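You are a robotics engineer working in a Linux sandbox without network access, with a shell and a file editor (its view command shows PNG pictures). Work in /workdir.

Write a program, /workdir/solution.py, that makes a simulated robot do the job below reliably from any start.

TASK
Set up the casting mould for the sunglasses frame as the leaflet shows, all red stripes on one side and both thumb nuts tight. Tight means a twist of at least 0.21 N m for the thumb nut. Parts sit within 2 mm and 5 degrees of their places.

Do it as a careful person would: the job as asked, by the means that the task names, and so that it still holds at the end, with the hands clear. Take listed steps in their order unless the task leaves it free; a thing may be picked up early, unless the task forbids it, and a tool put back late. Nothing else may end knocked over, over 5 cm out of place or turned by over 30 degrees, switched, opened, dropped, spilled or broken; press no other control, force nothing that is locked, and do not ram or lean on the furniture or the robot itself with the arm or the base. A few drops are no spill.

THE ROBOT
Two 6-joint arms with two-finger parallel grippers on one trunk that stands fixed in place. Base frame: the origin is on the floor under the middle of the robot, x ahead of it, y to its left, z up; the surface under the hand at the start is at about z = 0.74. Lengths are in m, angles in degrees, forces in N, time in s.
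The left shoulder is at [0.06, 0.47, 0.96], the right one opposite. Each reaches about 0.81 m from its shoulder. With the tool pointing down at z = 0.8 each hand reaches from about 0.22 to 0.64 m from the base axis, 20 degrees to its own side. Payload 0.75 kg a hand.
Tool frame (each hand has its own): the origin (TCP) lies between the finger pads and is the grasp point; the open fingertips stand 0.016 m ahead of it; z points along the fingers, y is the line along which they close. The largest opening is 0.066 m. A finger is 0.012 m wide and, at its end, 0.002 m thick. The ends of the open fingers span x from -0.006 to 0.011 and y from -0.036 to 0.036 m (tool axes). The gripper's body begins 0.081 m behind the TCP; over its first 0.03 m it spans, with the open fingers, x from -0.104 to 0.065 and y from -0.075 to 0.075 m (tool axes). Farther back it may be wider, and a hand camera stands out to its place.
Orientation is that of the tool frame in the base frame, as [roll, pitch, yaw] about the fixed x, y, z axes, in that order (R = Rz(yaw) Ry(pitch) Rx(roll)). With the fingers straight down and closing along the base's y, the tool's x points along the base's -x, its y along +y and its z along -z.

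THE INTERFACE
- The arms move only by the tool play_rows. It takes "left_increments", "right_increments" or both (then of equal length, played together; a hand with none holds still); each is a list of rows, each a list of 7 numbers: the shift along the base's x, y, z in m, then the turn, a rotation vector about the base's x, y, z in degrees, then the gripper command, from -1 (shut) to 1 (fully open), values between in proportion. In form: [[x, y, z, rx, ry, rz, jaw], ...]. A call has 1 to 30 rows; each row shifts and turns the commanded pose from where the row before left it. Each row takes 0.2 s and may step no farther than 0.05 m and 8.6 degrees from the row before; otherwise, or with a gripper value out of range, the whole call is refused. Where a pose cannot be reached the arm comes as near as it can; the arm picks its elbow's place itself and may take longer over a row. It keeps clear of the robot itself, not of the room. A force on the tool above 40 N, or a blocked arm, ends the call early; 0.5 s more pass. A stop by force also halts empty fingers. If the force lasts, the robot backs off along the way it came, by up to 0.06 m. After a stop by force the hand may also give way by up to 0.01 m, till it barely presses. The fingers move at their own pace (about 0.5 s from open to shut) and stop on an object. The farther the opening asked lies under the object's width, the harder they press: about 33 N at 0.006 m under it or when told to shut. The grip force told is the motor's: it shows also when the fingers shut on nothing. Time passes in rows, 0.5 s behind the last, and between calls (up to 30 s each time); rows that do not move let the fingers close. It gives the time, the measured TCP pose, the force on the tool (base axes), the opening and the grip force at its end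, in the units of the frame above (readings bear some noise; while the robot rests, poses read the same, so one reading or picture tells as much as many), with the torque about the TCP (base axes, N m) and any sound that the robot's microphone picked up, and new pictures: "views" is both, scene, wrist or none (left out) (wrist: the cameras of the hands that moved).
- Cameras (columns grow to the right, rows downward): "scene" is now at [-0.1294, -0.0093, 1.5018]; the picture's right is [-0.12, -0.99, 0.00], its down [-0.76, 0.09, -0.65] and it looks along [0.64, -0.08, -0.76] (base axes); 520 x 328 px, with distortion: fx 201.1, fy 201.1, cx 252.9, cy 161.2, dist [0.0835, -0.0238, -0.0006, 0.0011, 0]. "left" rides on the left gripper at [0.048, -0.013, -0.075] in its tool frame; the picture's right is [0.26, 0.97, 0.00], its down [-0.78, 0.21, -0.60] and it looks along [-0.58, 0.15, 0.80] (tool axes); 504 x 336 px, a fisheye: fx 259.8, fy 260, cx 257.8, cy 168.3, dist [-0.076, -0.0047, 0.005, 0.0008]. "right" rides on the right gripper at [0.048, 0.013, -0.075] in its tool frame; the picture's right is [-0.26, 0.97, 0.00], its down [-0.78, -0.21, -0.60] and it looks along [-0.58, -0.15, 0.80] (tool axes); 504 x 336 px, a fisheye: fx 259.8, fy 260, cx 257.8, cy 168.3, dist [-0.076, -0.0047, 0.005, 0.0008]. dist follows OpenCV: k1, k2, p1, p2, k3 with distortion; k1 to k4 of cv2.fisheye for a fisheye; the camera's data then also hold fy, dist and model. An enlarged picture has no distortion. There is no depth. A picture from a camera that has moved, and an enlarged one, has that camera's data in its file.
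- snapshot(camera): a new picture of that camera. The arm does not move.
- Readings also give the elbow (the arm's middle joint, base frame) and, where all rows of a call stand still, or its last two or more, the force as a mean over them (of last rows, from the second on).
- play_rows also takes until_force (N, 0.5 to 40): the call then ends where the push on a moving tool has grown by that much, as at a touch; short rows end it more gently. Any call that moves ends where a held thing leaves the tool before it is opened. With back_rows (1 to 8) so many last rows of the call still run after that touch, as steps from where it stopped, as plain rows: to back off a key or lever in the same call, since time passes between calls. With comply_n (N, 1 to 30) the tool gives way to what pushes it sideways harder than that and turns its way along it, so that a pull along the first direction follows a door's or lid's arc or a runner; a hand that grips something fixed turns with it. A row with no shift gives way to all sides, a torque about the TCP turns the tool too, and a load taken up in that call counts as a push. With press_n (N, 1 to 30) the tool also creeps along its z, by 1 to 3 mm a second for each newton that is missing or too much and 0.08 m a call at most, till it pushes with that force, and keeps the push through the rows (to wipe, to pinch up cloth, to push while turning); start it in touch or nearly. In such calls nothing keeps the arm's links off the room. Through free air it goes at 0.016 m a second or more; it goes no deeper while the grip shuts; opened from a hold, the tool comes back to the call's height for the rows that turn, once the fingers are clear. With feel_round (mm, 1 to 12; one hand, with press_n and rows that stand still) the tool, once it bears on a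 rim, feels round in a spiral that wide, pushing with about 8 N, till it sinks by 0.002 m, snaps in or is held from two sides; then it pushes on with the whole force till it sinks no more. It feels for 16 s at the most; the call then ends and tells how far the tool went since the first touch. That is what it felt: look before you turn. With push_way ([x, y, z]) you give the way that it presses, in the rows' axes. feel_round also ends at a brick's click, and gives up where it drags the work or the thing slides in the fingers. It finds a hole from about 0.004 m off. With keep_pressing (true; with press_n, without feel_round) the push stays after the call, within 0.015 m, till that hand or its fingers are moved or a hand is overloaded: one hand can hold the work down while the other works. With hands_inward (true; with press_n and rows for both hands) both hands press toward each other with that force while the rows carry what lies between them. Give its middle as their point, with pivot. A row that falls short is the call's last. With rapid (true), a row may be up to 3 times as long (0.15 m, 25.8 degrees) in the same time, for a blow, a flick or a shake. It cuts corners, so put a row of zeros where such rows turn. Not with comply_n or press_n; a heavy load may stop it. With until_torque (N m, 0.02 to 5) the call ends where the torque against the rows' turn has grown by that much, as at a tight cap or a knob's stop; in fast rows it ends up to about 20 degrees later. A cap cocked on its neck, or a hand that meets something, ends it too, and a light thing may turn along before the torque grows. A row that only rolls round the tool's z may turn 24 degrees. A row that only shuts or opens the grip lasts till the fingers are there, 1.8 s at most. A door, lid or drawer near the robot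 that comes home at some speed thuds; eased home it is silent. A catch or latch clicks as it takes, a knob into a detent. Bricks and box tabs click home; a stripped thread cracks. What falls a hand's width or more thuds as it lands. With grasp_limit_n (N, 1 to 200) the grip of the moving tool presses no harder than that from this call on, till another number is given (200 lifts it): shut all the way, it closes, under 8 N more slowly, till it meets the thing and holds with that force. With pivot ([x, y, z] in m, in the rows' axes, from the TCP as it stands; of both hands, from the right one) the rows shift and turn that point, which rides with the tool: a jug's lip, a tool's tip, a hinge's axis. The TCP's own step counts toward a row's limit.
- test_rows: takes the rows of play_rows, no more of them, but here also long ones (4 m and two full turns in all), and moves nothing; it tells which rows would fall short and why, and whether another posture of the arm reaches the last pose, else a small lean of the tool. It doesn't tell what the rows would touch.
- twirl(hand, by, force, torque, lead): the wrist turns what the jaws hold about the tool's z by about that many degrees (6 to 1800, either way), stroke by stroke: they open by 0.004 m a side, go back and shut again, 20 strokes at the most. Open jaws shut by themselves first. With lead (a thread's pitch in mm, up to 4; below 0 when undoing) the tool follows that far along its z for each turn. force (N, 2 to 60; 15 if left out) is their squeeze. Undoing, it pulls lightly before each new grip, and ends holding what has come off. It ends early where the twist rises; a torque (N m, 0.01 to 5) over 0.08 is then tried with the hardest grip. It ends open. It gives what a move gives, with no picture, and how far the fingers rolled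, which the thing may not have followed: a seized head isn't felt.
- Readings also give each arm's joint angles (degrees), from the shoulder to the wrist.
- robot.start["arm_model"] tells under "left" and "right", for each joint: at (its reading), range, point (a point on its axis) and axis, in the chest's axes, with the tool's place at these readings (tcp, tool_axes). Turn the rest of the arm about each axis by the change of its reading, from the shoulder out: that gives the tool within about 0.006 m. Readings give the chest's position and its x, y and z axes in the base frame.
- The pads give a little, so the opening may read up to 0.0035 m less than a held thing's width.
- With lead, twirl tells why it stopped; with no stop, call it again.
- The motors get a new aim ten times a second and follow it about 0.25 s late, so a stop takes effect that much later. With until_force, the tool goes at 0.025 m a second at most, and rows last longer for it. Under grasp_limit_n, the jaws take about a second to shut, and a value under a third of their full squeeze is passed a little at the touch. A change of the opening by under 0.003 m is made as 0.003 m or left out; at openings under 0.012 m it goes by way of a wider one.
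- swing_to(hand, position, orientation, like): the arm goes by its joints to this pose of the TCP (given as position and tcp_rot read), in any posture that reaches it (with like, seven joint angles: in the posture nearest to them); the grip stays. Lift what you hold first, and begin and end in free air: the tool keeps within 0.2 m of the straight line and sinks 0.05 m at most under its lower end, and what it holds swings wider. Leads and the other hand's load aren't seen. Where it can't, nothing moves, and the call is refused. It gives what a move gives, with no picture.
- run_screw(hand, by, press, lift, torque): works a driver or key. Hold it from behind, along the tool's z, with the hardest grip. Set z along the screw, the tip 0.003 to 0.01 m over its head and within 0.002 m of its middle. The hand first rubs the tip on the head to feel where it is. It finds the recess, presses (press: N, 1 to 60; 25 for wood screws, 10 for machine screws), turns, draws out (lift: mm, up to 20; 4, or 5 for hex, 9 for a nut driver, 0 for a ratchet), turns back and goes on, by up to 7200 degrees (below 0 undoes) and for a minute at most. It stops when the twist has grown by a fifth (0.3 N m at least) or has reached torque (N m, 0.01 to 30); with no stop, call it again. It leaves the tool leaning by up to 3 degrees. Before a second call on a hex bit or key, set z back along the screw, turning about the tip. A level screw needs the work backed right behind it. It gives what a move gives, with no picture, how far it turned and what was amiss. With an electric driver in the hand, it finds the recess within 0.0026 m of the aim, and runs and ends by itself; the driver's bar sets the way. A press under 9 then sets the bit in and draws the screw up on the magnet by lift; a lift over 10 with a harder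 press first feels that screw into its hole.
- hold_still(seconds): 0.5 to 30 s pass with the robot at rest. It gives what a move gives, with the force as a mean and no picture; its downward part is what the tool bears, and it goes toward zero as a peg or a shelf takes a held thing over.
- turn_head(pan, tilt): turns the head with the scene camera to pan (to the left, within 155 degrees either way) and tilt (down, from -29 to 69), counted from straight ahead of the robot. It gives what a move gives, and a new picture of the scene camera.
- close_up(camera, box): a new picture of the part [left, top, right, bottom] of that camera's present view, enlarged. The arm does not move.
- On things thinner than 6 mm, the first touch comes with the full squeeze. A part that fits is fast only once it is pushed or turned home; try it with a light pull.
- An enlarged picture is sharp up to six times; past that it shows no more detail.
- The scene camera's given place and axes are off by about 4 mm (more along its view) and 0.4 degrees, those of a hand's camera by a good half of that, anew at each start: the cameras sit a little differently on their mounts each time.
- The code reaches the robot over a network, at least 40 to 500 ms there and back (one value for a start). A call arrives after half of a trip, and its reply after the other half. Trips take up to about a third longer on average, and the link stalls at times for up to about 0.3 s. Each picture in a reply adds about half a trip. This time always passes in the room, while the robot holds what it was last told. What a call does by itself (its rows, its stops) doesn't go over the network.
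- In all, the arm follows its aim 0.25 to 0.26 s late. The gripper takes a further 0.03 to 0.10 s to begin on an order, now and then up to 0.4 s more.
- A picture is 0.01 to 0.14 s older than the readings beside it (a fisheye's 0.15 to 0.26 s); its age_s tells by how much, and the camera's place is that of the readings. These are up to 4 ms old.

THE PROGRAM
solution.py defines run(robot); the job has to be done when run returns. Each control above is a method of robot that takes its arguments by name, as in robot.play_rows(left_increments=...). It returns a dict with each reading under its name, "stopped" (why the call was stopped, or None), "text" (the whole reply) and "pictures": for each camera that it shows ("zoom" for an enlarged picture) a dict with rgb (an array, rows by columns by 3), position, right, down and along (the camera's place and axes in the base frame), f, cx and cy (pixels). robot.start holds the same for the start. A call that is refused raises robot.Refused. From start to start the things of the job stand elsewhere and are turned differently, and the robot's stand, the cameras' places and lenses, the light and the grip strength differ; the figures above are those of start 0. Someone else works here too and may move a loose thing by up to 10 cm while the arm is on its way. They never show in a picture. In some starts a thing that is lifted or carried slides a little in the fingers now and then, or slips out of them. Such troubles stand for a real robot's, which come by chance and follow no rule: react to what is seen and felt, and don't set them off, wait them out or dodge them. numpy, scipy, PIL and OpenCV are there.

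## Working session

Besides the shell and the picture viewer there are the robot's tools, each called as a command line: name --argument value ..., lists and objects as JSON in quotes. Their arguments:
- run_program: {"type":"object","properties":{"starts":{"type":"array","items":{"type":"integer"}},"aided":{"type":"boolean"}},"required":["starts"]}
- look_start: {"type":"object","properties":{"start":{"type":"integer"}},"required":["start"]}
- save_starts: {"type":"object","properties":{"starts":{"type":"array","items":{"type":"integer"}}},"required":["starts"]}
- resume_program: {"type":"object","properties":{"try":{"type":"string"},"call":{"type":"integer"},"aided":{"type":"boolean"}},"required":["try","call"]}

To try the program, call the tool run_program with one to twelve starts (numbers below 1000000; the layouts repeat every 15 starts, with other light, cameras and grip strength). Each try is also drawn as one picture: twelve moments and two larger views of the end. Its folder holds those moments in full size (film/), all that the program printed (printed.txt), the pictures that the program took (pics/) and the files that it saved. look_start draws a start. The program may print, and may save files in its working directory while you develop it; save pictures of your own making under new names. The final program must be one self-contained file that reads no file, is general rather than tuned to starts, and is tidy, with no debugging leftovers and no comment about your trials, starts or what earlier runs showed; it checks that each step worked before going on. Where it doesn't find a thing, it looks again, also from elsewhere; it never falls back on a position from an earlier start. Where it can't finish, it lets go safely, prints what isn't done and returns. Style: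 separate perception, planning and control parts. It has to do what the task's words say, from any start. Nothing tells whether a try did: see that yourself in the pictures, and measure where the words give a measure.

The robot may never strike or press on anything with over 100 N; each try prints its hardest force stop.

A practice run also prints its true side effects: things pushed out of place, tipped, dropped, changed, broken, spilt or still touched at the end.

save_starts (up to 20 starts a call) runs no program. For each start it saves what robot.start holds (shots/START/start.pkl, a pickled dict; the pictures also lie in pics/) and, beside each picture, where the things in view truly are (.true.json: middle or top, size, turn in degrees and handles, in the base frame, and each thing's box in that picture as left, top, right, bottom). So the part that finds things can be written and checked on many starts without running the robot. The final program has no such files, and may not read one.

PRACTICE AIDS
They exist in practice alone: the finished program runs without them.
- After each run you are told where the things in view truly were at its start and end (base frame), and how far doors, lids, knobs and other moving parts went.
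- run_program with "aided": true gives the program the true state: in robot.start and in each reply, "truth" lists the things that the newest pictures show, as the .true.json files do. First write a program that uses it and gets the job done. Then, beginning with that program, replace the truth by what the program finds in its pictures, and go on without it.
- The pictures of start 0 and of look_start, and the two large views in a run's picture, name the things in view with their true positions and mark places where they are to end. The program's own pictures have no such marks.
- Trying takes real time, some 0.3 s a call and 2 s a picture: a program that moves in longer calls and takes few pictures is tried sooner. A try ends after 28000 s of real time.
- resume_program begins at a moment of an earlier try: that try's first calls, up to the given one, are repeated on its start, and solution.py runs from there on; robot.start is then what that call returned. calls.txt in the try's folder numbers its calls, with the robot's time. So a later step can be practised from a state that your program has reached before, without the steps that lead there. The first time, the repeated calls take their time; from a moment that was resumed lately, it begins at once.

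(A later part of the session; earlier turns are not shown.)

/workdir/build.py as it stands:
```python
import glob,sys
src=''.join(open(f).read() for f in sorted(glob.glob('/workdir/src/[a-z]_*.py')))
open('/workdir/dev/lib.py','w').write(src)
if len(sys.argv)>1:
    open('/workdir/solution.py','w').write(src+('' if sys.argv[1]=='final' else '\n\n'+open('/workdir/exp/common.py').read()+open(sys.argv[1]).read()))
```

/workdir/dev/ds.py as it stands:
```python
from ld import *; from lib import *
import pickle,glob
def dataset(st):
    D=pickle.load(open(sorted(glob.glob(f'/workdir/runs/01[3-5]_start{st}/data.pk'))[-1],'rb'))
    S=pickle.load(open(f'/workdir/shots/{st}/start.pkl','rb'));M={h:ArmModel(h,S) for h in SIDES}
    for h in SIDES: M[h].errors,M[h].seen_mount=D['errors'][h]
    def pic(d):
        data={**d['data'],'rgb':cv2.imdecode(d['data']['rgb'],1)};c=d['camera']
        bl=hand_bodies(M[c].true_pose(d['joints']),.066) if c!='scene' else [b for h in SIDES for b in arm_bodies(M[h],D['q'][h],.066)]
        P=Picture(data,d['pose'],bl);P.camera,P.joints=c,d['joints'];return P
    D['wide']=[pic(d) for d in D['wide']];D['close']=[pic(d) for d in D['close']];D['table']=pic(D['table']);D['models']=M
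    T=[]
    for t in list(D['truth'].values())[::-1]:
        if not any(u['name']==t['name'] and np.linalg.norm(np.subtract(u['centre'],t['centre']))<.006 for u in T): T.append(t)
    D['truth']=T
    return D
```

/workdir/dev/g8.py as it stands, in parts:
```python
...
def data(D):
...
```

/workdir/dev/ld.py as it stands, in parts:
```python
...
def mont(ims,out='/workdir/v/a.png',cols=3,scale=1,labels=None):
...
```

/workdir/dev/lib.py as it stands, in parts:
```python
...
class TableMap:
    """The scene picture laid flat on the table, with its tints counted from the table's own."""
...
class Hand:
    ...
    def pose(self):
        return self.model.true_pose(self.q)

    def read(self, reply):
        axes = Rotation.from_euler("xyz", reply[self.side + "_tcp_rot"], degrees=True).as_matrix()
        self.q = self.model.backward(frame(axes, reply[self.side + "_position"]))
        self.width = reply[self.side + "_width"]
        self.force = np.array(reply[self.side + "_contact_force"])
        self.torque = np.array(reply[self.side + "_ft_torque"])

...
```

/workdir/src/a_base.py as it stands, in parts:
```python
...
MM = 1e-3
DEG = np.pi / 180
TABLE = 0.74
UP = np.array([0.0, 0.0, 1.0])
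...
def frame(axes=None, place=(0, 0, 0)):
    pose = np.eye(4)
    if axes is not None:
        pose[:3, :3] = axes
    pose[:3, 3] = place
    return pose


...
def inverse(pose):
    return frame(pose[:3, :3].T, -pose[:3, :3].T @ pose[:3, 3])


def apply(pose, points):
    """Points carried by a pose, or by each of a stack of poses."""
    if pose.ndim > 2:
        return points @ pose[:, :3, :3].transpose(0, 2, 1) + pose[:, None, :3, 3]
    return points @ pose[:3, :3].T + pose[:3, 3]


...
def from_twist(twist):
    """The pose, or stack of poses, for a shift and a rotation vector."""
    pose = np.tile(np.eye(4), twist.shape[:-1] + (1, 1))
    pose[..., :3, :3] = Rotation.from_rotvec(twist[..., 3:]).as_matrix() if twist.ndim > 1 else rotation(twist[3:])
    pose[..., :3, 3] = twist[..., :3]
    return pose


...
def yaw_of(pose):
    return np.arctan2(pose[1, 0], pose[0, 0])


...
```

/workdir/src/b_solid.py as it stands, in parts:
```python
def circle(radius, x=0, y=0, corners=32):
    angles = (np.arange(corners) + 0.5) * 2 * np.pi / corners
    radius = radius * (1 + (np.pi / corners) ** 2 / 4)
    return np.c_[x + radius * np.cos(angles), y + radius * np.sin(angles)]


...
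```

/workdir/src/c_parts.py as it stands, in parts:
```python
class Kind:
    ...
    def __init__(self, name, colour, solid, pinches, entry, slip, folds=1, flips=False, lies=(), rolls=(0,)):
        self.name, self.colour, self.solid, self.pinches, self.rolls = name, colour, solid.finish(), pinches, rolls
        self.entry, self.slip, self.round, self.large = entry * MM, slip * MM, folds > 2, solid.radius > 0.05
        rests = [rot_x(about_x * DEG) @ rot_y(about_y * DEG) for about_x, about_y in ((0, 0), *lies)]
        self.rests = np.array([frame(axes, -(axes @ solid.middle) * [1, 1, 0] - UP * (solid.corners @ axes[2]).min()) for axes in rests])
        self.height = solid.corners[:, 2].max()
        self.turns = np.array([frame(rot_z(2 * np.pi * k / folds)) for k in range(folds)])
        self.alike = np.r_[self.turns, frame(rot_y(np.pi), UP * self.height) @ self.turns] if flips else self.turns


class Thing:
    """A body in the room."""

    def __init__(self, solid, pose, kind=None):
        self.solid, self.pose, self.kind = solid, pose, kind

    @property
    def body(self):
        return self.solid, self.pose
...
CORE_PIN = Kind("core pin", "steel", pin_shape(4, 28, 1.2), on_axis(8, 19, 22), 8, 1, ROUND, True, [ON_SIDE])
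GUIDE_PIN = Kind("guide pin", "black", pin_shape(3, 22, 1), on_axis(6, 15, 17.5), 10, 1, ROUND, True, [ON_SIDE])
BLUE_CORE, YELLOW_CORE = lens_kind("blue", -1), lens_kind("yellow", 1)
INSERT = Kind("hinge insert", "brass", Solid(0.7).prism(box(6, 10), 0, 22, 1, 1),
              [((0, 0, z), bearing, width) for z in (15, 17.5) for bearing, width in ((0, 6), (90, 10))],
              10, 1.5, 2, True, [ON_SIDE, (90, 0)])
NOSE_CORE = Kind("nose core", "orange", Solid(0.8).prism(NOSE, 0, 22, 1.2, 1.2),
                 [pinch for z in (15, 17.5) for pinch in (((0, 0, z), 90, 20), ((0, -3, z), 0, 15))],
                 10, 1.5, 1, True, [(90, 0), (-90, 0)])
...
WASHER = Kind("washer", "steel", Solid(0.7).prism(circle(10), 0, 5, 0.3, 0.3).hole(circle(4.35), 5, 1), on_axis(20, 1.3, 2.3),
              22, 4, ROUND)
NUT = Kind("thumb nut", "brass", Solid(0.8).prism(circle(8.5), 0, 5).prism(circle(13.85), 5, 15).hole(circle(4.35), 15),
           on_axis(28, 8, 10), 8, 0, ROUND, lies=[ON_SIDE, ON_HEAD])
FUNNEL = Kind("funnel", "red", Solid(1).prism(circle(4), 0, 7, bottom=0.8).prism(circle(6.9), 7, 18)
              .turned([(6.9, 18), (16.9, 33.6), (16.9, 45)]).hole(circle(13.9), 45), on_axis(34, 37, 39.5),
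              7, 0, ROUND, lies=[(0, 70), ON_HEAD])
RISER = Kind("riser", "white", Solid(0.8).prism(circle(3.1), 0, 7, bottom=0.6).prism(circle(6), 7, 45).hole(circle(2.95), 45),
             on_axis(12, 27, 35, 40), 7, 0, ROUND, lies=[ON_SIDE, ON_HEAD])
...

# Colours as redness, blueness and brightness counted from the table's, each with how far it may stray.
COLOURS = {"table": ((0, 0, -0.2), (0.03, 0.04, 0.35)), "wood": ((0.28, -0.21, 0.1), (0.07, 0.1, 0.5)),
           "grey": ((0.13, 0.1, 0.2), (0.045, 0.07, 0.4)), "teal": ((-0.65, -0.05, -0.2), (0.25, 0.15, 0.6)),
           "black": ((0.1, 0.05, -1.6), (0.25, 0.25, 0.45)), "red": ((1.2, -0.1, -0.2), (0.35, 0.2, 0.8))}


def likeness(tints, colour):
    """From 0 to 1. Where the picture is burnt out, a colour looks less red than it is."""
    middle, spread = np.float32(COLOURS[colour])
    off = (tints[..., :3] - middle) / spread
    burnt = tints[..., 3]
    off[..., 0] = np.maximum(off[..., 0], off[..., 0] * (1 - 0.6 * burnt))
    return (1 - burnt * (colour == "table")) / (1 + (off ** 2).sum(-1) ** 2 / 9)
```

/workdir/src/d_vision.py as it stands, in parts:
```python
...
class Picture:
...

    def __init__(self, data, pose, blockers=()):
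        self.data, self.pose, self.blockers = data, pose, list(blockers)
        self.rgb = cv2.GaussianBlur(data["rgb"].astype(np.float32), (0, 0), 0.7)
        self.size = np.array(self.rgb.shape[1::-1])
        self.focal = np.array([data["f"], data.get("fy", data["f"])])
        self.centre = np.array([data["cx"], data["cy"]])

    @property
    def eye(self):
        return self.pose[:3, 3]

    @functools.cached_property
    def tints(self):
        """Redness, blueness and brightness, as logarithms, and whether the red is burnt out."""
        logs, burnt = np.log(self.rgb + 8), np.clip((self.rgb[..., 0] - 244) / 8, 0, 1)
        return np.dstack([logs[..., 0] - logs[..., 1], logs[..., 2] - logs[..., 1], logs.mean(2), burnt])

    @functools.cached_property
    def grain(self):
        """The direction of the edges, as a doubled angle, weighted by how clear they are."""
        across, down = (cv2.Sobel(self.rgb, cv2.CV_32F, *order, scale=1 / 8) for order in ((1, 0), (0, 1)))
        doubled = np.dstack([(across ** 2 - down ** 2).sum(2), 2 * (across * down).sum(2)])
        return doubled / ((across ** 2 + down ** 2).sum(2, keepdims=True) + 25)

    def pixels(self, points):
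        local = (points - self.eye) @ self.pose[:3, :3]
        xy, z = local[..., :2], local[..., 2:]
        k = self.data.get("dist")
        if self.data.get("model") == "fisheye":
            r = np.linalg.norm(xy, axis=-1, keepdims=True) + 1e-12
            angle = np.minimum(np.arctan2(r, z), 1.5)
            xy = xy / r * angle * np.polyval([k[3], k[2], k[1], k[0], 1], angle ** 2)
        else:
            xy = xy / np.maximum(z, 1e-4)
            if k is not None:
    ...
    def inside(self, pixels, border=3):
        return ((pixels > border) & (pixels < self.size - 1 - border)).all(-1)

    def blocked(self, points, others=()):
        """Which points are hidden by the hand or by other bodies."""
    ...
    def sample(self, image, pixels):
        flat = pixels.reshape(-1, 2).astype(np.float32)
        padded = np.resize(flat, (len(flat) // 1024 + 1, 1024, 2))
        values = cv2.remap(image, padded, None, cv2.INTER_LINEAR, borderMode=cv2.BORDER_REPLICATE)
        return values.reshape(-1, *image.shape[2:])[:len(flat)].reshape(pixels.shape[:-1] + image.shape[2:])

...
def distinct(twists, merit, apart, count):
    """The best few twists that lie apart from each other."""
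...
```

View /workdir/v/a.png

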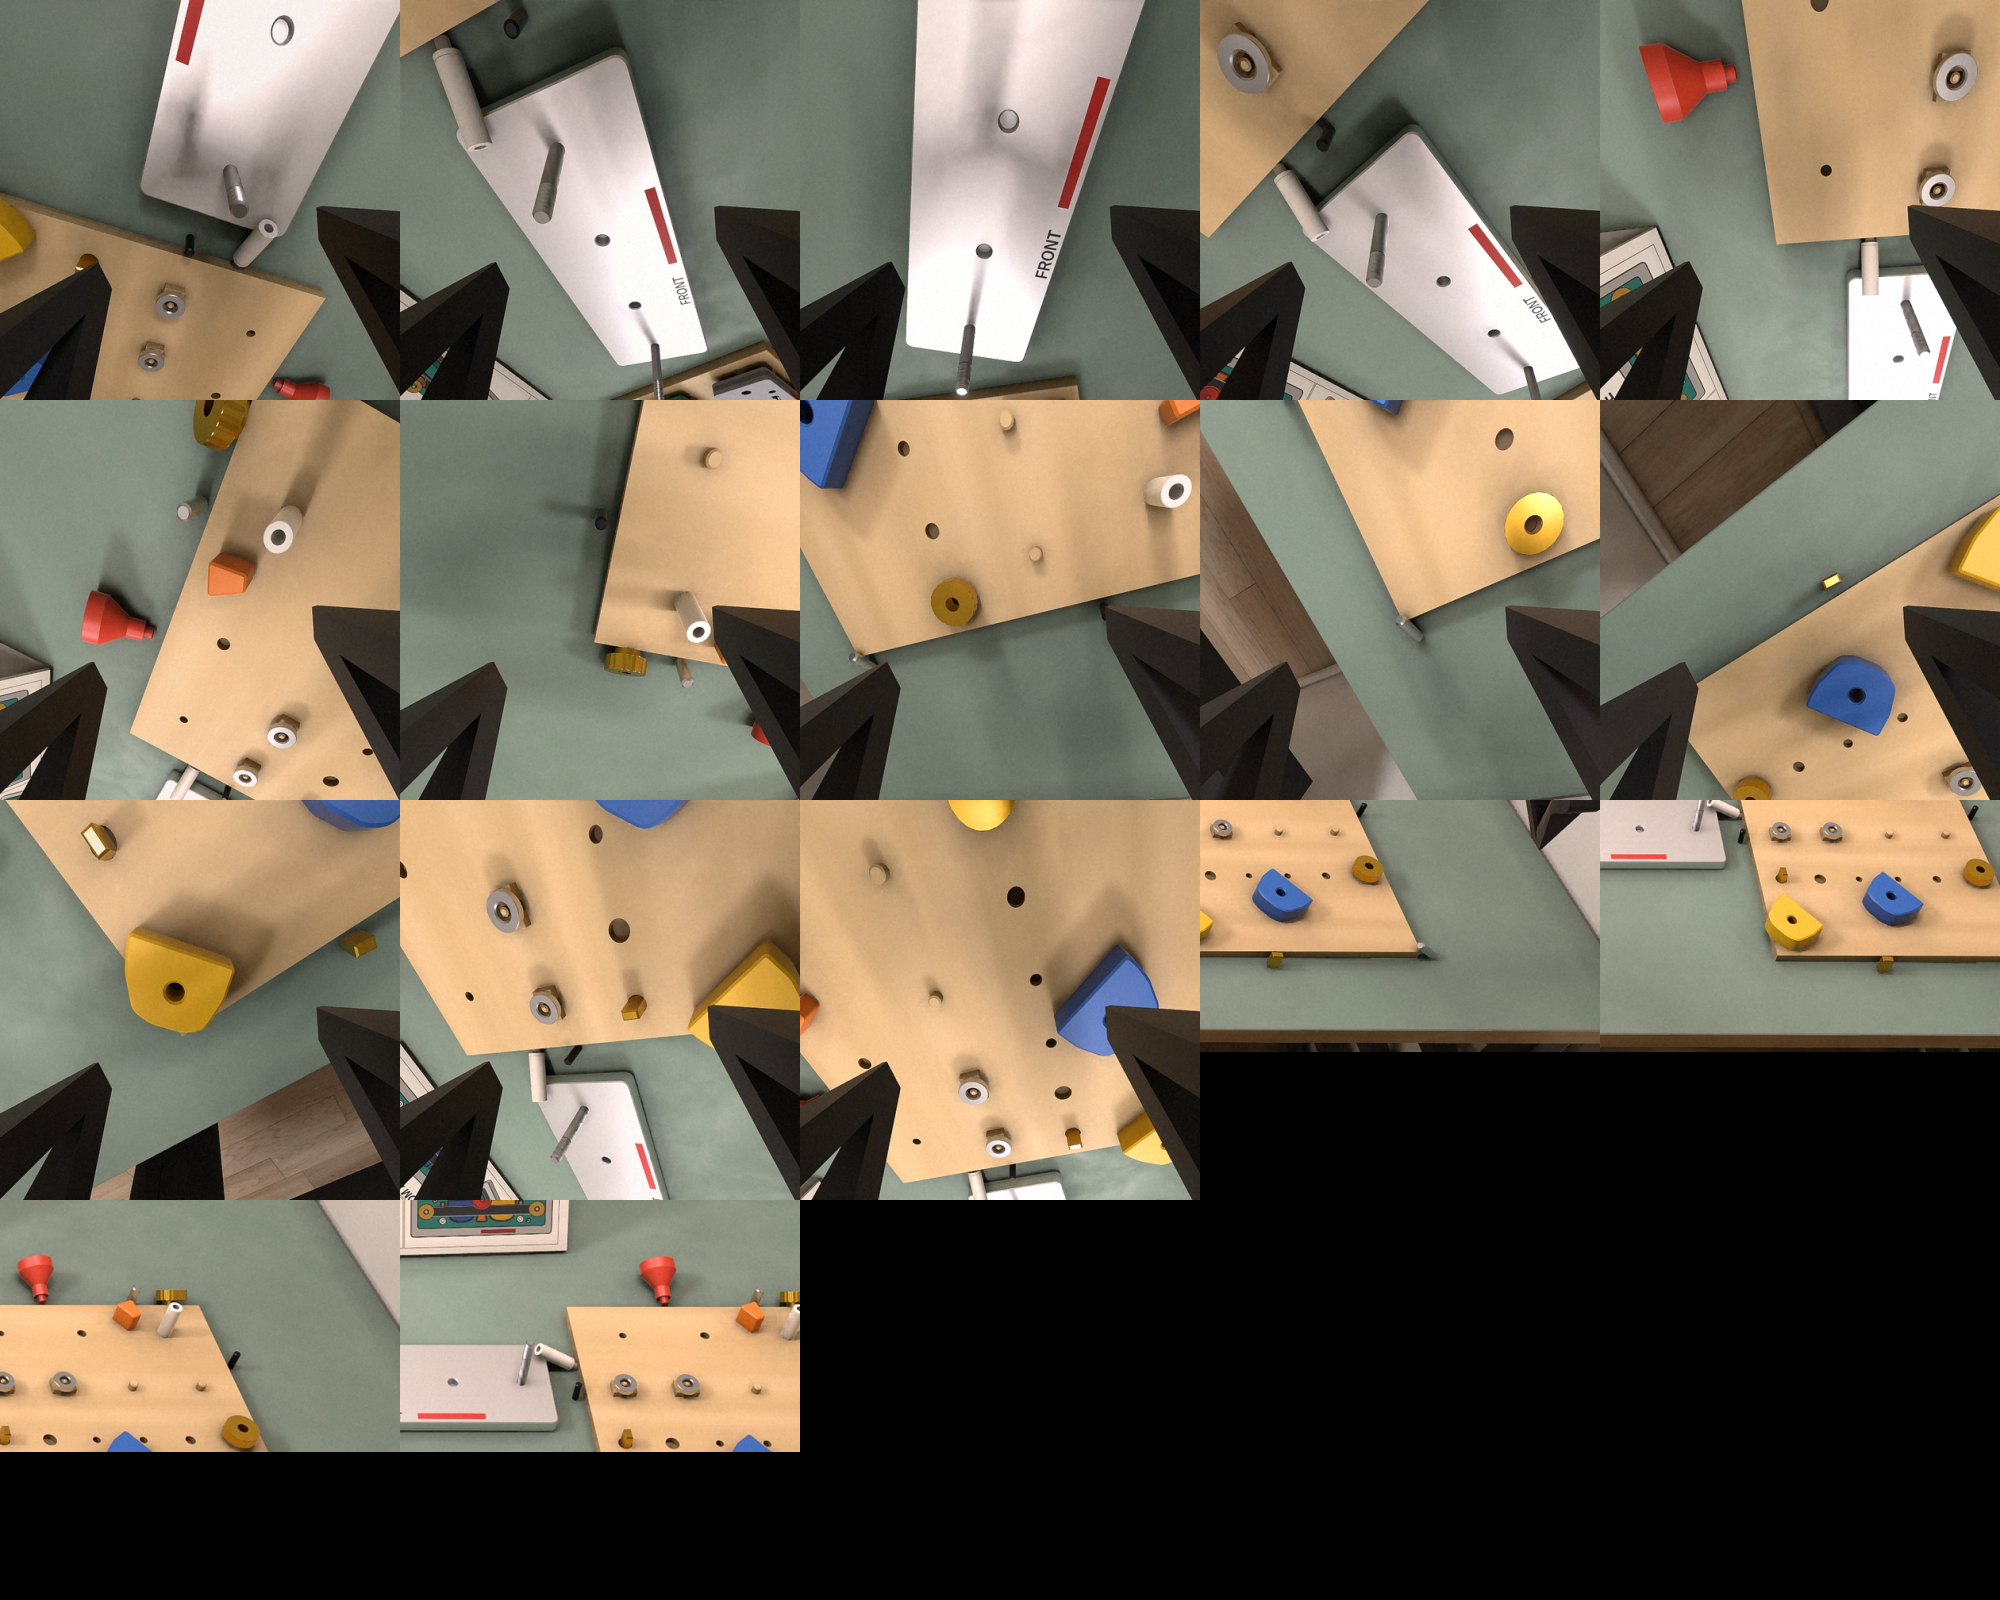

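```bash
cd /workdir/dev && cat > d2.py <<'E'
from ds import *
import sys,collections
KN={'core pin':CORE_PIN,'guide pin':GUIDE_PIN,'thumb nut':NUT,'pouring funnel':FUNNEL,'vent riser':RISER,'thick washer':WASHER,'hinge insert':INSERT,'nose core':NOSE_CORE,'yellow lens core':YELLOW_CORE,'blue lens core':BLUE_CORE}
S=collections.defaultdict(list)
for st in (0,1,2,3,5,6,7,8,9,11,12,13,14):
    D=dataset(st);T=TableMap(D['table'])
    cnt=collections.Counter(t['name'] for t in D['truth'])
    bare=ndimage.binary_erosion(T.bare,iterations=6);pts=np.c_[T.places[bare],np.full(bare.sum(),TABLE)][::7]
    W={}
    for P in D['close']:
        uv=P.pixels(pts);k=P.inside(uv)&((pts-P.eye)@P.pose[:3,2]>0.05);k[k]=~P.blocked(pts[k])
        if k.sum()>20: W.setdefault(P.camera,[]).append(np.median(P.sample(P.tints,uv[k]),0))
    print(st,sum(cnt.values()),{c:(np.median(w,0)[:3].round(2),np.std(w,0)[:3].round(3)) for c,w in W.items()})
    for t in D['truth']:
        if t['name'] not in KN: continue
        K=KN[t['name']];c=np.array(t['centre'])
        if t['tilt']==0 and K in (WASHER,NUT): p=c+np.c_[circle(7.3 if K is WASHER else 9,corners=12)*MM,np.full(12,.002)]
        elif t['tilt']==0 and K in (BLUE_CORE,YELLOW_CORE): p=c+np.c_[circle(11,corners=12)*MM,np.full(12,.005)]
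        elif t['tilt']==0: p=c+np.array([[x,y,z] for x,y in ((0,.001),(.001,0),(0,-.001),(-.001,0)) for z in (0,.004,.008)])
        else: continue
        for P in D['close']:
            uv=P.pixels(p);k=P.inside(uv)&~P.blocked(p)
            if k.all(): S[t['name'],P.camera].append(P.sample(P.tints,uv)-np.r_[np.median(W[P.camera],0)[:3],0])
    b=D['boards'][0];p=apply(b,np.c_[np.random.default_rng(0).uniform(-.12,.12,(60,2)),np.full(60,.012)])
    for P in D['close']:
        uv=P.pixels(p);k=P.inside(uv)&~P.blocked(p)
        if k.any(): S['wood',P.camera].append(P.sample(P.tints,uv[k])-np.r_[np.median(W[P.camera],0)[:3],0])
S={k:np.concatenate(v) for k,v in S.items()}
pickle.dump(S,open('colours.pk','wb'))
for k in sorted(S): print(k,len(S[k]),*[np.percentile(S[k][:,i],[5,25,50,75,95]).round(2) for i in range(3)])
cols={'core pin':(0,200,200),'guide pin':(0,0,0),'thumb nut':(150,100,0),'pouring funnel':(255,0,0),'vent riser':(255,0,255),'thick washer':(120,120,120),'hinge insert':(100,160,0),'nose core':(255,130,0),'yellow lens core':(230,220,0),'blue lens core':(0,0,255),'wood':(200,170,140)}
ims=[np.full((700,700,3),255,np.uint8) for _ in range(2)]
for (n,c),v in S.items():
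    for a in v[np.random.default_rng(0).permutation(len(v))[:500]]:
        cv2.circle(ims[0],(int(250+a[0]*250),int(250-a[1]*230)),1,cols[n],-1);cv2.circle(ims[1],(int(450+a[1]*230),int(250-a[2]*170)),1,cols[n],-1)
mont(ims,cols=2)
E
python3 d2.py
```

```text
0 22 {'right': (array([-0.07, -0.16,  4.88], dtype=float32), array([0.005, 0.006, 0.13 ], dtype=float32)), 'scene': (array([ 0.01, -0.21,  4.91], dtype=float32), array([0.002, 0.003, 0.048], dtype=float32))}
1 22 {'right': (array([-0.03, -0.2 ,  4.9 ], dtype=float32), array([0.003, 0.007, 0.113], dtype=float32)), 'scene': (array([-0.05, -0.19,  4.94], dtype=float32), array([0.005, 0.003, 0.043], dtype=float32))}
2 22 {'right': (array([-0.08, -0.14,  4.84], dtype=float32), array([0.005, 0.005, 0.111], dtype=float32)), 'scene': (array([-0.04, -0.18,  4.91], dtype=float32), array([0.002, 0.003, 0.047], dtype=float32))}
3 18 {'right': (array([-0.05, -0.21,  4.57], dtype=float32), array([0.005, 0.01 , 0.109], dtype=float32)), 'scene': (array([-0.06, -0.19,  4.99], dtype=float32), array([0.003, 0.002, 0.059], dtype=float32))}
5 19 {'right': (array([-0.07, -0.18,  4.91], dtype=float32), array([0.004, 0.003, 0.122], dtype=float32)), 'scene': (array([-0.09, -0.15,  4.97], dtype=float32), array([0.001, 0.003, 0.057], dtype=float32))}
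6 21 {'right': (array([-0.07, -0.1 ,  4.91], dtype=float32), array([0.006, 0.005, 0.125], dtype=float32)), 'scene': (array([-0.05, -0.12,  4.98], dtype=float32), array([0.003, 0.001, 0.042], dtype=float32))}
7 18 {'right': (array([-0.1 , -0.12,  5.  ], dtype=float32), array([0.028, 0.006, 0.095], dtype=float32)), 'scene': (array([-0.1 , -0.15,  4.99], dtype=float32), array([0.002, 0.002, 0.05 ], dtype=float32))}
8 19 {'right': (array([-0.07, -0.15,  5.11], dtype=float32), array([0.003, 0.006, 0.129], dtype=float32)), 'scene': (array([-0.05, -0.15,  5.13], dtype=float32), array([0.001, 0.002, 0.05 ], dtype=float32))}
9 20 {'right': (array([-0.08, -0.15,  4.9 ], dtype=float32), array([0.002, 0.004, 0.09 ], dtype=float32)), 'scene': (array([-0.05, -0.17,  5.04], dtype=float32), array([0.001, 0.003, 0.054], dtype=float32))}
11 19 {'right': (array([-0.02, -0.16,  4.95], dtype=float32), array([0.002, 0.005, 0.086], dtype=float32)), 'scene': (array([-0.08, -0.11,  5.04], dtype=float32), array([0.002, 0.003, 0.055], dtype=float32))}
12 23 {'right': (array([-0.09, -0.16,  4.96], dtype=float32), array([0.003, 0.005, 0.13 ], dtype=float32)), 'scene': (array([-0.06, -0.17,  5.07], dtype=float32), array([0.001, 0.003, 0.061], dtype=float32))}
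13 22 {'right': (array([-0.07, -0.16,  4.95], dtype=float32), array([0.004, 0.005, 0.098], dtype=float32)), 'scene': (array([-0.06, -0.18,  5.04], dtype=float32), array([0.003, 0.003, 0.054], dtype=float32))}
14 19 {'right': (array([-0.08, -0.15,  4.9 ], dtype=float32), array([0.002, 0.004, 0.085], dtype=float32)), 'scene': (array([-0.08, -0.14,  5.08], dtype=float32), array([0.001, 0.002, 0.056], dtype=float32))}
('blue lens core', 'right') 276 [-0.37 -0.31 -0.26 -0.18 -0.1 ] [0.48 0.53 0.57 0.59 0.61] [-0.45 -0.26 -0.17 -0.1   0.09]
('blue lens core', 'scene') 216 [-0.4  -0.36 -0.35 -0.34 -0.31] [0.58 0.59 0.59 0.6  0.63] [-0.58 -0.21 -0.2  -0.19 -0.16]
('core pin', 'right') 732 [-0.01  0.04  0.16  0.27  0.29] [-0.26 -0.2  -0.08 -0.01  0.08] [-0.69 -0.39 -0.2  -0.04  0.25]
('core pin', 'scene') 528 [0.   0.11 0.24 0.28 0.29] [-0.24 -0.21 -0.17 -0.03  0.06] [-0.53 -0.23 -0.12 -0.05  0.18]
('guide pin', 'right') 888 [-0.01  0.05  0.21  0.28  0.37] [-0.35 -0.21 -0.14 -0.02  0.11] [-1.8  -1.43 -0.67 -0.06  0.25]
('guide pin', 'scene') 732 [-0.    0.08  0.26  0.3   0.41] [-0.46 -0.22 -0.17 -0.02  0.08] [-1.8  -1.48 -0.72 -0.12  0.19]
('hinge insert', 'right') 876 [0.01 0.25 0.37 0.47 0.55] [-1.7  -1.27 -0.99 -0.4   0.  ] [-1.23 -0.91 -0.67 -0.32  0.26]
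('hinge insert', 'scene') 504 [0.06 0.24 0.35 0.4  0.51] [-1.56 -1.16 -0.96 -0.59 -0.12] [-0.9  -0.77 -0.58 -0.47  0.13]
('nose core', 'right') 240 [0.51 0.62 0.67 0.72 0.81] [-1.05 -0.88 -0.68 -0.46 -0.32] [-0.79 -0.47 -0.16  0.04  0.14]
('nose core', 'scene') 144 [0.53 0.57 0.62 0.7  0.8 ] [-1.12 -0.84 -0.6  -0.49 -0.45] [-0.88 -0.46 -0.07 -0.01  0.02]
('pouring funnel', 'right') 336 [0.81 1.06 1.13 1.22 1.73] [-0.5  -0.43 -0.34 -0.17 -0.06] [-1.71 -1.04 -0.84 -0.62 -0.17]
('pouring funnel', 'scene') 228 [0.61 1.   1.09 1.12 1.16] [-0.48 -0.43 -0.39 -0.3  -0.11] [-0.85 -0.75 -0.68 -0.54 -0.21]
('thick washer', 'right') 1152 [0.1  0.14 0.17 0.26 0.32] [-0.3  -0.15  0.02  0.06  0.11] [-0.72 -0.17 -0.    0.14  0.51]
('thick washer', 'scene') 936 [0.13 0.15 0.17 0.23 0.31] [-0.26 -0.11  0.02  0.05  0.07] [-0.54 -0.05 -0.01  0.03  0.19]
('thumb nut', 'right') 648 [0.07 0.36 0.38 0.41 0.59] [-1.66 -1.18 -1.1  -0.82 -0.03] [-1.16 -0.65 -0.45 -0.26  0.5 ]
('thumb nut', 'scene') 504 [0.3  0.37 0.38 0.47 0.73] [-1.69 -1.23 -1.14 -1.03 -0.55] [-1.56 -0.67 -0.56 -0.51 -0.43]
('vent riser', 'right') 684 [0.05 0.17 0.21 0.25 0.28] [-0.21 -0.14 -0.08 -0.01  0.04] [-0.36 -0.13  0.    0.13  0.32]
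('vent riser', 'scene') 288 [0.17 0.19 0.21 0.24 0.28] [-0.21 -0.1  -0.05 -0.02  0.  ] [-0.14 -0.04  0.06  0.16  0.23]
('wood', 'right') 2814 [0.15 0.26 0.27 0.28 0.36] [-0.66 -0.2  -0.19 -0.17 -0.09] [-0.42  0.04  0.21  0.3   0.4 ]
('wood', 'scene') 1800 [0.15 0.25 0.27 0.28 0.34] [-0.7  -0.21 -0.19 -0.18  0.02] [-0.38  0.18  0.25  0.28  0.32]
('yellow lens core', 'right') 300 [0.12 0.28 0.35 0.36 0.41] [-1.45 -1.14 -0.93 -0.68 -0.51] [-0.67 -0.21 -0.02  0.14  0.33]
('yellow lens core', 'scene') 216 [0.15 0.2  0.23 0.31 0.41] [-1.2  -0.95 -0.84 -0.69 -0.66] [-0.6   0.06  0.09  0.11  0.14]
```

```bash
cd /workdir/dev && cat > d3.py <<'E'
from ds import *
import collections
for st in (0,1,2,3,5,6,7,8,9,11,12,13,14):
    D=dataset(st)
    print(st,'mine',D['bolster'][:2,3].round(4),round(yaw_of(D['bolster'])/DEG,2),D['boards'][0][:2,3].round(4),[p[:2,3].round(4) for p in D['plates']])
    print('   ',[(t['name'][:8],t['centre'][:2],t['yaw']) for t in D['truth'] if any(w in t['name'] for w in ('plate','board','bar'))])
    c=collections.Counter(t['name'] for t in D['truth'])
    want={'core pin':2,'guide pin':2,'thumb nut':2,'pouring funnel':1,'vent riser':2,'thick washer':2,'hinge insert':2,'nose core':1,'yellow lens core':1,'blue lens core':1}
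    print('    missing/extra',{k:c[k]-v for k,v in want.items() if c[k]!=v})
E
python3 d3.py
```

```text
0 mine [ 0.53  -0.045] -90.07 [ 0.499 -0.325] [array([0.442, 0.283]), array([0.535, 0.257]), array([0.611, 0.235])]
    [('right mo', [0.499, -0.325], -90.0), ('bolster ', [0.529, -0.045], -90.0), ('left mou', [0.517, 0.261], -105.0), ('clamp ba', [0.606, 0.237], -105.0), ('cover pl', [0.529, 0.258], -105.0), ('cavity p', [0.435, 0.284], -105.0)]
    missing/extra {}
1 mine [ 0.484 -0.095] -89.92 [ 0.454 -0.375] [array([0.349, 0.194]), array([0.445, 0.183]), array([0.526, 0.174])]
    [('right mo', [0.449, -0.375], -90.0), ('bolster ', [0.479, -0.095], -90.0), ('left mou', [0.438, 0.188], -97.0), ('clamp ba', [0.53, 0.178], -97.0), ('cover pl', [0.45, 0.187], -97.0), ('cavity p', [0.354, 0.198], -97.0)]
    missing/extra {}
2 mine [ 0.481 -0.044] -89.88 [ 0.452 -0.324] [array([0.392, 0.244]), array([0.489, 0.259]), array([0.57 , 0.271])]
    [('right mo', [0.449, -0.325], -90.0), ('bolster ', [0.479, -0.045], -90.0), ('left mou', [0.476, 0.257], -82.0), ('clamp ba', [0.567, 0.27], -82.0), ('cover pl', [0.488, 0.258], -82.0), ('cavity p', [0.392, 0.245], -82.0)]
    missing/extra {}
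3 mine [ 0.629 -0.043] -89.83 [ 0.555 -0.323] [array([0.502, 0.225]), array([0.599, 0.223]), array([0.678, 0.221])]
    [('clamp ba', [0.683, 0.231], -91.0), ('cover pl', [0.603, 0.232], -91.0), ('cavity p', [0.506, 0.233], -91.0)]
    missing/extra {'thumb nut': -1}
5 mine [ 0.53  -0.039] -89.01 [ 0.505 -0.319] [array([0.421, 0.26 ]), array([0.516, 0.244]), array([0.593, 0.23 ])]
    [('clamp ba', [0.598, 0.228], -100.0), ('cover pl', [0.519, 0.242], -100.0), ('cavity p', [0.424, 0.258], -100.0)]
    missing/extra {}
6 mine [ 0.482 -0.093] -89.8 [ 0.453 -0.374] [array([0.366, 0.17 ]), array([0.454, 0.209]), array([0.526, 0.24 ])]
    [('bolster ', [0.479, -0.095], -90.0), ('left mou', [0.446, 0.212], -66.0), ('clamp ba', [0.53, 0.249], -66.0), ('cover pl', [0.457, 0.217], -66.0), ('cavity p', [0.369, 0.177], -66.0)]
    missing/extra {}
7 mine [ 0.54  -0.043] -89.72 [ 0.512 -0.324] [array([0.449, 0.257]), array([0.545, 0.271]), array([0.623, 0.282])]
    [('clamp ba', [0.621, 0.286], -81.0), ('cover pl', [0.542, 0.274], -81.0), ('cavity p', [0.446, 0.26], -81.0)]
    missing/extra {'thumb nut': -1}
8 mine [ 0.528 -0.045] -89.93 [ 0.498 -0.325] [array([0.443, 0.226]), array([0.539, 0.226]), array([0.617, 0.224])]
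    [('clamp ba', [0.622, 0.234], -90.0), ('cover pl', [0.542, 0.234], -90.0), ('cavity p', [0.445, 0.233], -90.0)]
    missing/extra {}
9 mine [ 0.529 -0.048] -90.52 [ 0.496 -0.327] [array([0.431, 0.232]), array([0.52 , 0.272]), array([0.591, 0.304])]
    [('bolster ', [0.529, -0.045], -90.0), ('clamp ba', [0.595, 0.301], -66.0), ('cover pl', [0.522, 0.269], -66.0), ('cavity p', [0.434, 0.229], -66.0)]
    missing/extra {}
11 mine [ 0.576 -0.094] -89.92 [ 0.546 -0.374] [array([0.479, 0.225]), array([0.572, 0.198]), array([0.65 , 0.175])]
    [('clamp ba', [0.651, 0.174], -106.0), ('cover pl', [0.575, 0.197], -106.0), ('cavity p', [0.482, 0.224], -106.0)]
    missing/extra {}
12 mine [ 0.577 -0.093] -89.58 [ 0.549 -0.373] [array([0.494, 0.235]), array([0.589, 0.216]), array([0.666, 0.2  ])]
    [('bolster ', [0.579, -0.095], -90.0), ('left mou', [0.588, 0.215], -101.0), ('right mo', [0.549, -0.375], -90.0), ('clamp ba', [0.678, 0.197], -101.0), ('cover pl', [0.599, 0.212], -101.0), ('cavity p', [0.504, 0.232], -101.0)]
    missing/extra {}
13 mine [ 0.529 -0.039] -89.44 [ 0.48 -0.32] [array([0.427, 0.25 ]), array([0.526, 0.246]), array([0.608, 0.242])]
    [('right mo', [0.477, -0.326], -90.0), ('bolster ', [0.529, -0.045], -90.0), ('left mou', [0.51, 0.241], -93.0), ('clamp ba', [0.602, 0.237], -93.0), ('cover pl', [0.522, 0.241], -93.0), ('cavity p', [0.425, 0.246], -93.0)]
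    missing/extra {}
14 mine [ 0.478 -0.043] -89.87 [ 0.449 -0.323] [array([0.39 , 0.252]), array([0.485, 0.273]), array([0.561, 0.289])]
    [('clamp ba', [0.561, 0.284], -79.0), ('cover pl', [0.482, 0.268], -79.0), ('cavity p', [0.387, 0.249], -79.0)]
    missing/extra {}
```

```bash
cd /workdir && python3 - <<'E'
import re
s=open('src/c_parts.py').read()
a=s.index('# Colours as redness')
s=s[:a].rstrip('\n')+'''


# Colours as redness, blueness and brightness counted from the table's, each with how far it may stray.
COLOURS = {"table": ((0, 0, -0.2), (0.03, 0.04, 0.35)), "wood": ((0.28, -0.21, 0.1), (0.07, 0.1, 0.5)),
           "grey": ((0.13, 0.1, 0.2), (0.045, 0.07, 0.4)), "teal": ((-0.65, -0.05, -0.2), (0.25, 0.15, 0.6)),
           "black": ((0.1, 0.05, -1.7), (0.25, 0.25, 0.45)), "red": ((1.25, -0.3, -0.6), (0.25, 0.25, 1)),
           "blue": ((-0.3, 0.57, -0.3), (0.2, 0.15, 1)), "orange": ((0.7, -0.72, -0.2), (0.1, 0.25, 0.7)),
           "yellow": ((0.32, -1.25, -0.4), (0.13, 0.38, 1)), "white": ((0.18, -0.02, 0.1), (0.055, 0.065, 0.5)),
           "steel": ((0.13, -0.05, -0.1), (0.13, 0.14, 0.6))}


def likeness(tints, colour):
    """From 0 to 1. Where the picture is burnt out, a colour looks less red than it is."""
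    middle, spread = np.float32(COLOURS[colour])
    off = (tints[..., :3] - middle) / spread
    burnt = tints[..., 3]
    off[..., 0] = np.maximum(off[..., 0], off[..., 0] * (1 - 0.6 * burnt))
    return (1 - burnt * (colour == "table")) / (1 + (off ** 2).sum(-1) ** 2 / 9)
'''
s=s.replace('"hinge insert", "brass"','"hinge insert", "yellow"').replace('"thumb nut", "brass"','"thumb nut", "yellow"')
open('src/c_parts.py','w').write(s)
s=open('src/d_vision.py').read()
s=s.replace('''    @functools.cached_property
    def grain(self):''','''    @property
    def oddness(self):
        """From 0 to 1: how much each pixel differs from most of its surroundings."""
        ratio = np.log((self.rgb + 8) / (cv2.medianBlur(self.data["rgb"], 61) + 8.0))
        off = ((ratio @ [[25, 0, 3.3], [-25, -20, 3.3], [0, 20, 3.3]]) ** 2).sum(2) ** 2
        return np.float32(off / (off + 4))

    def free_of(self, bodies):
        """One where none of the bodies stands in the picture, else zero."""
        free = np.ones(self.size[::-1], np.float32)
        for solid, pose in bodies:
            for piece in solid.pieces:
                corners = apply(pose, piece)
                if ((corners - self.eye) @ self.pose[:3, 2]).max() > 0:
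                    outline = cv2.convexHull(self.pixels(corners).clip(-1e4, 1e4).astype(np.int32))
                    cv2.fillConvexPoly(free, outline, 0)
        return cv2.erode(free, np.ones((7, 7)))

    @functools.cached_property
    def grain(self):''')
open('src/d_vision.py','w').write(s)
s=open('src/e_survey.py').read()
s+='''

class Volume:
    """How much each cell of the space over a patch of the table looks like each colour, in all enlarged pictures of it."""

    CELL, LAYERS = 1.25 * MM, 46
    LEVELS = np.array([0, 5, 12, 14, 19]) * MM

    def __init__(self, pictures, whites, low, high, colours):
        self.pictures, self.corner, self.beliefs = pictures, np.r_[low, TABLE], {}
        self.shape = np.r_[((high - low) / self.CELL).astype(int), self.LAYERS]
        frees = [picture.free_of(picture.blockers) for picture in pictures]
        views = self.swept(frees).astype(np.float32) + 8
        for colour in colours:
            maps = [likeness(picture.tints - whites[picture.camera], colour) * free for picture, free in zip(pictures, frees)]
            if colour == "steel":
                maps = [likely * picture.oddness for likely, picture in zip(maps, pictures)]
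            self.beliefs[colour] = (self.swept(maps) / views * 255).astype(np.uint8)

    def swept(self, maps):
        """The sum over the pictures of what each map holds at each cell, in eighths."""
        total = np.zeros(self.shape[[2, 0, 1]], np.uint8)
        for picture, image in zip(self.pictures, maps):
            image = np.uint8(8 * image + 0.5)
            lens = np.r_[np.c_[np.diag(picture.focal), picture.centre], [UP]] @ inverse(picture.pose)[:3]
            for k, layer in enumerate(total):
                plane = np.c_[[0, self.CELL, 0, 0], [self.CELL, 0, 0, 0], [*(self.corner + UP * k * self.CELL), 1]]
                cv2.add(layer, cv2.warpPerspective(image, lens @ plane, layer.shape[::-1], flags=cv2.WARP_INVERSE_MAP), layer)
        return total.transpose(1, 2, 0)

    def cells(self, points):
        return np.round((points - self.corner) / self.CELL).astype(int).clip(0, self.shape - 1)

    def strike_out(self, solid, pose):
        """Leaves out the space under and over a body that is known."""
        free = np.ones(self.shape[:2], np.uint8)
        for piece in solid.pieces:
            cv2.fillConvexPoly(free, cv2.convexHull(self.cells(apply(pose, piece))[:, 1::-1].astype(np.int32)), 0)
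        for belief in self.beliefs.values():
            belief *= cv2.erode(free, np.ones((3, 3)))[..., None]

    def merit(self, kind, poses):
        """How well the part, at each pose, is filled with its colour and bounded by something else."""
        inner, outer = (self.beliefs[kind.colour][tuple(np.moveaxis(self.cells(apply(poses, points)), -1, 0))].mean(1) / 255
                        for points in kind.probes)
        return inner - 0.6 * outer

    def peaks(self, kind, count):
        """The places where a part of this kind may be."""
        belief = self.beliefs[kind.colour]
        width = max(int(np.ptp(kind.solid.corners, axis=0)[:2].min() * 0.6 / self.CELL), 3)
        layers = np.float32(belief[..., 2:26:2])
        peak = (cv2.blur(layers, (width, width)) - 0.6 * cv2.blur(layers, (3 * width, 3 * width)))
        peak = ndimage.uniform_filter1d(peak, 1 + int(np.ptp(kind.solid.corners, axis=0).min() / self.CELL / 2), axis=2)
        cells = np.argwhere((peak == peak.max(2, keepdims=True)) & (peak > 12))
        places = self.corner + (cells * [1, 1, 2] + [0, 0, 2]) * self.CELL
        return distinct(places, peak[tuple(cells.T)], [max(kind.solid.radius, 12 * MM)] * 2 + [1], count)

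    def guesses(self, kind, place, chance):
        """The best poses near a place: for each way of resting on a level, and leaning anyhow."""
        found = []
        for rest in [*kind.rests, None]:
            poses = from_twist(np.c_[place + chance.normal(size=(1500, 3)) * kind.solid.radius / 3,
                                     Rotation.random(1500, chance).as_rotvec()])
            if rest is not None:
                poses[:, :3, :3] = Rotation.from_euler("z", chance.uniform(0, 2 * np.pi, (1500, 1))).as_matrix()
                poses[:, 2, 3] = TABLE + chance.choice(self.LEVELS, 1500)
            free = np.ones(6) if rest is None else np.array([1, 1, 0, 0, 0, 1])
            local = frame(None, -kind.solid.middle) if rest is None else rest
            for step in (3, 2, 1.3, 0.8, 0.5, 0.3):
                sunk = np.maximum(TABLE - apply(poses @ local, kind.probes[0])[..., 2].min(1), 0)
                merit = self.merit(kind, poses @ local) - 30 * sunk
                best = poses[np.argsort(-merit)[:20]]
                twists = chance.normal(size=(400, 6)) * free * np.repeat([step * MM, step * MM / kind.solid.radius * 1.5], 3)
                poses = np.r_[best, np.repeat(best, 20, 0) @ from_twist(twists)]
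            found.append((merit.max(), best[0] @ local))
        return found
'''
open('src/e_survey.py','w').write(s)
s=open('src/c_parts.py').read()
s=s.replace('''if flips else self.turns

''','''if flips else self.turns

    @functools.cached_property
    def probes(self):
        """Points within the part, and points a little outside it."""
        low, high = self.solid.corners.min(0) - 4 * MM, self.solid.corners.max(0) + 4 * MM
        points = np.random.default_rng(0).uniform(low, high, (3000, 3))
        depth = np.min([(points @ planes[:, :3].T + planes[:, 3]).max(1) for planes in self.solid.planes], axis=0)
        return points[depth < 0][:90], points[(depth > 1.5 * MM) & (depth < 4 * MM)][:90]

''')
open('src/c_parts.py','w').write(s)
E
python3 build.py; cd dev; cat >> ds.py <<'E'
KN={'core pin':CORE_PIN,'guide pin':GUIDE_PIN,'thumb nut':NUT,'pouring funnel':FUNNEL,'vent riser':RISER,'thick washer':WASHER,'hinge insert':INSERT,'nose core':NOSE_CORE,'yellow lens core':YELLOW_CORE,'blue lens core':BLUE_CORE}
def whites_of(D):
    T=TableMap(D['table']);bare=ndimage.binary_erosion(T.bare,iterations=6);pts=np.c_[T.places[bare],np.full(bare.sum(),TABLE)][::7];W={}
    for P in D['close']:
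        uv=P.pixels(pts);k=P.inside(uv)&((pts-P.eye)@P.pose[:3,2]>0.05);k[k]=~P.blocked(pts[k])
        W.setdefault(P.camera,[]).append(P.sample(P.tints,uv[k]))
    return {c:np.median(np.concatenate(w),0)*np.float32([1,1,1,0]) for c,w in W.items()}
E
cat > d4.py <<'E'
from ds import *
import sys,time
cv2.setNumThreads(1)
D=dataset(int(sys.argv[1]));W=whites_of(D);c=D['boards'][0][:2,3]
t=time.time();cols=['blue','yellow','orange','red','black','white','steel']
V=Volume(D['close'],W,c-.2,c+.2,cols);print(time.time()-t)
ims=[];lab=[]
for k in cols:
    im=np.dstack([V.beliefs[k][...,z] for z in (6,13,19)])[::-1,::-1].copy()
    for t in D['truth']:
        if t['name'] in KN and KN[t['name']].colour==k:
            x,y,_=V.shape-1-V.cells(np.array(t['centre']));cv2.circle(im,(int(y),int(x)),16,(255,0,255),1)
    ims.append(im);lab.append(k)
v=V.swept([p.free_of(p.blockers) for p in V.pictures]);ims.append(np.uint8(v[::-1,::-1,12]*2));lab.append('views')
mont(ims,cols=4,labels=lab,scale=1.5)
E
python3 d4.py 6
```

```text
3.283785581588745
```

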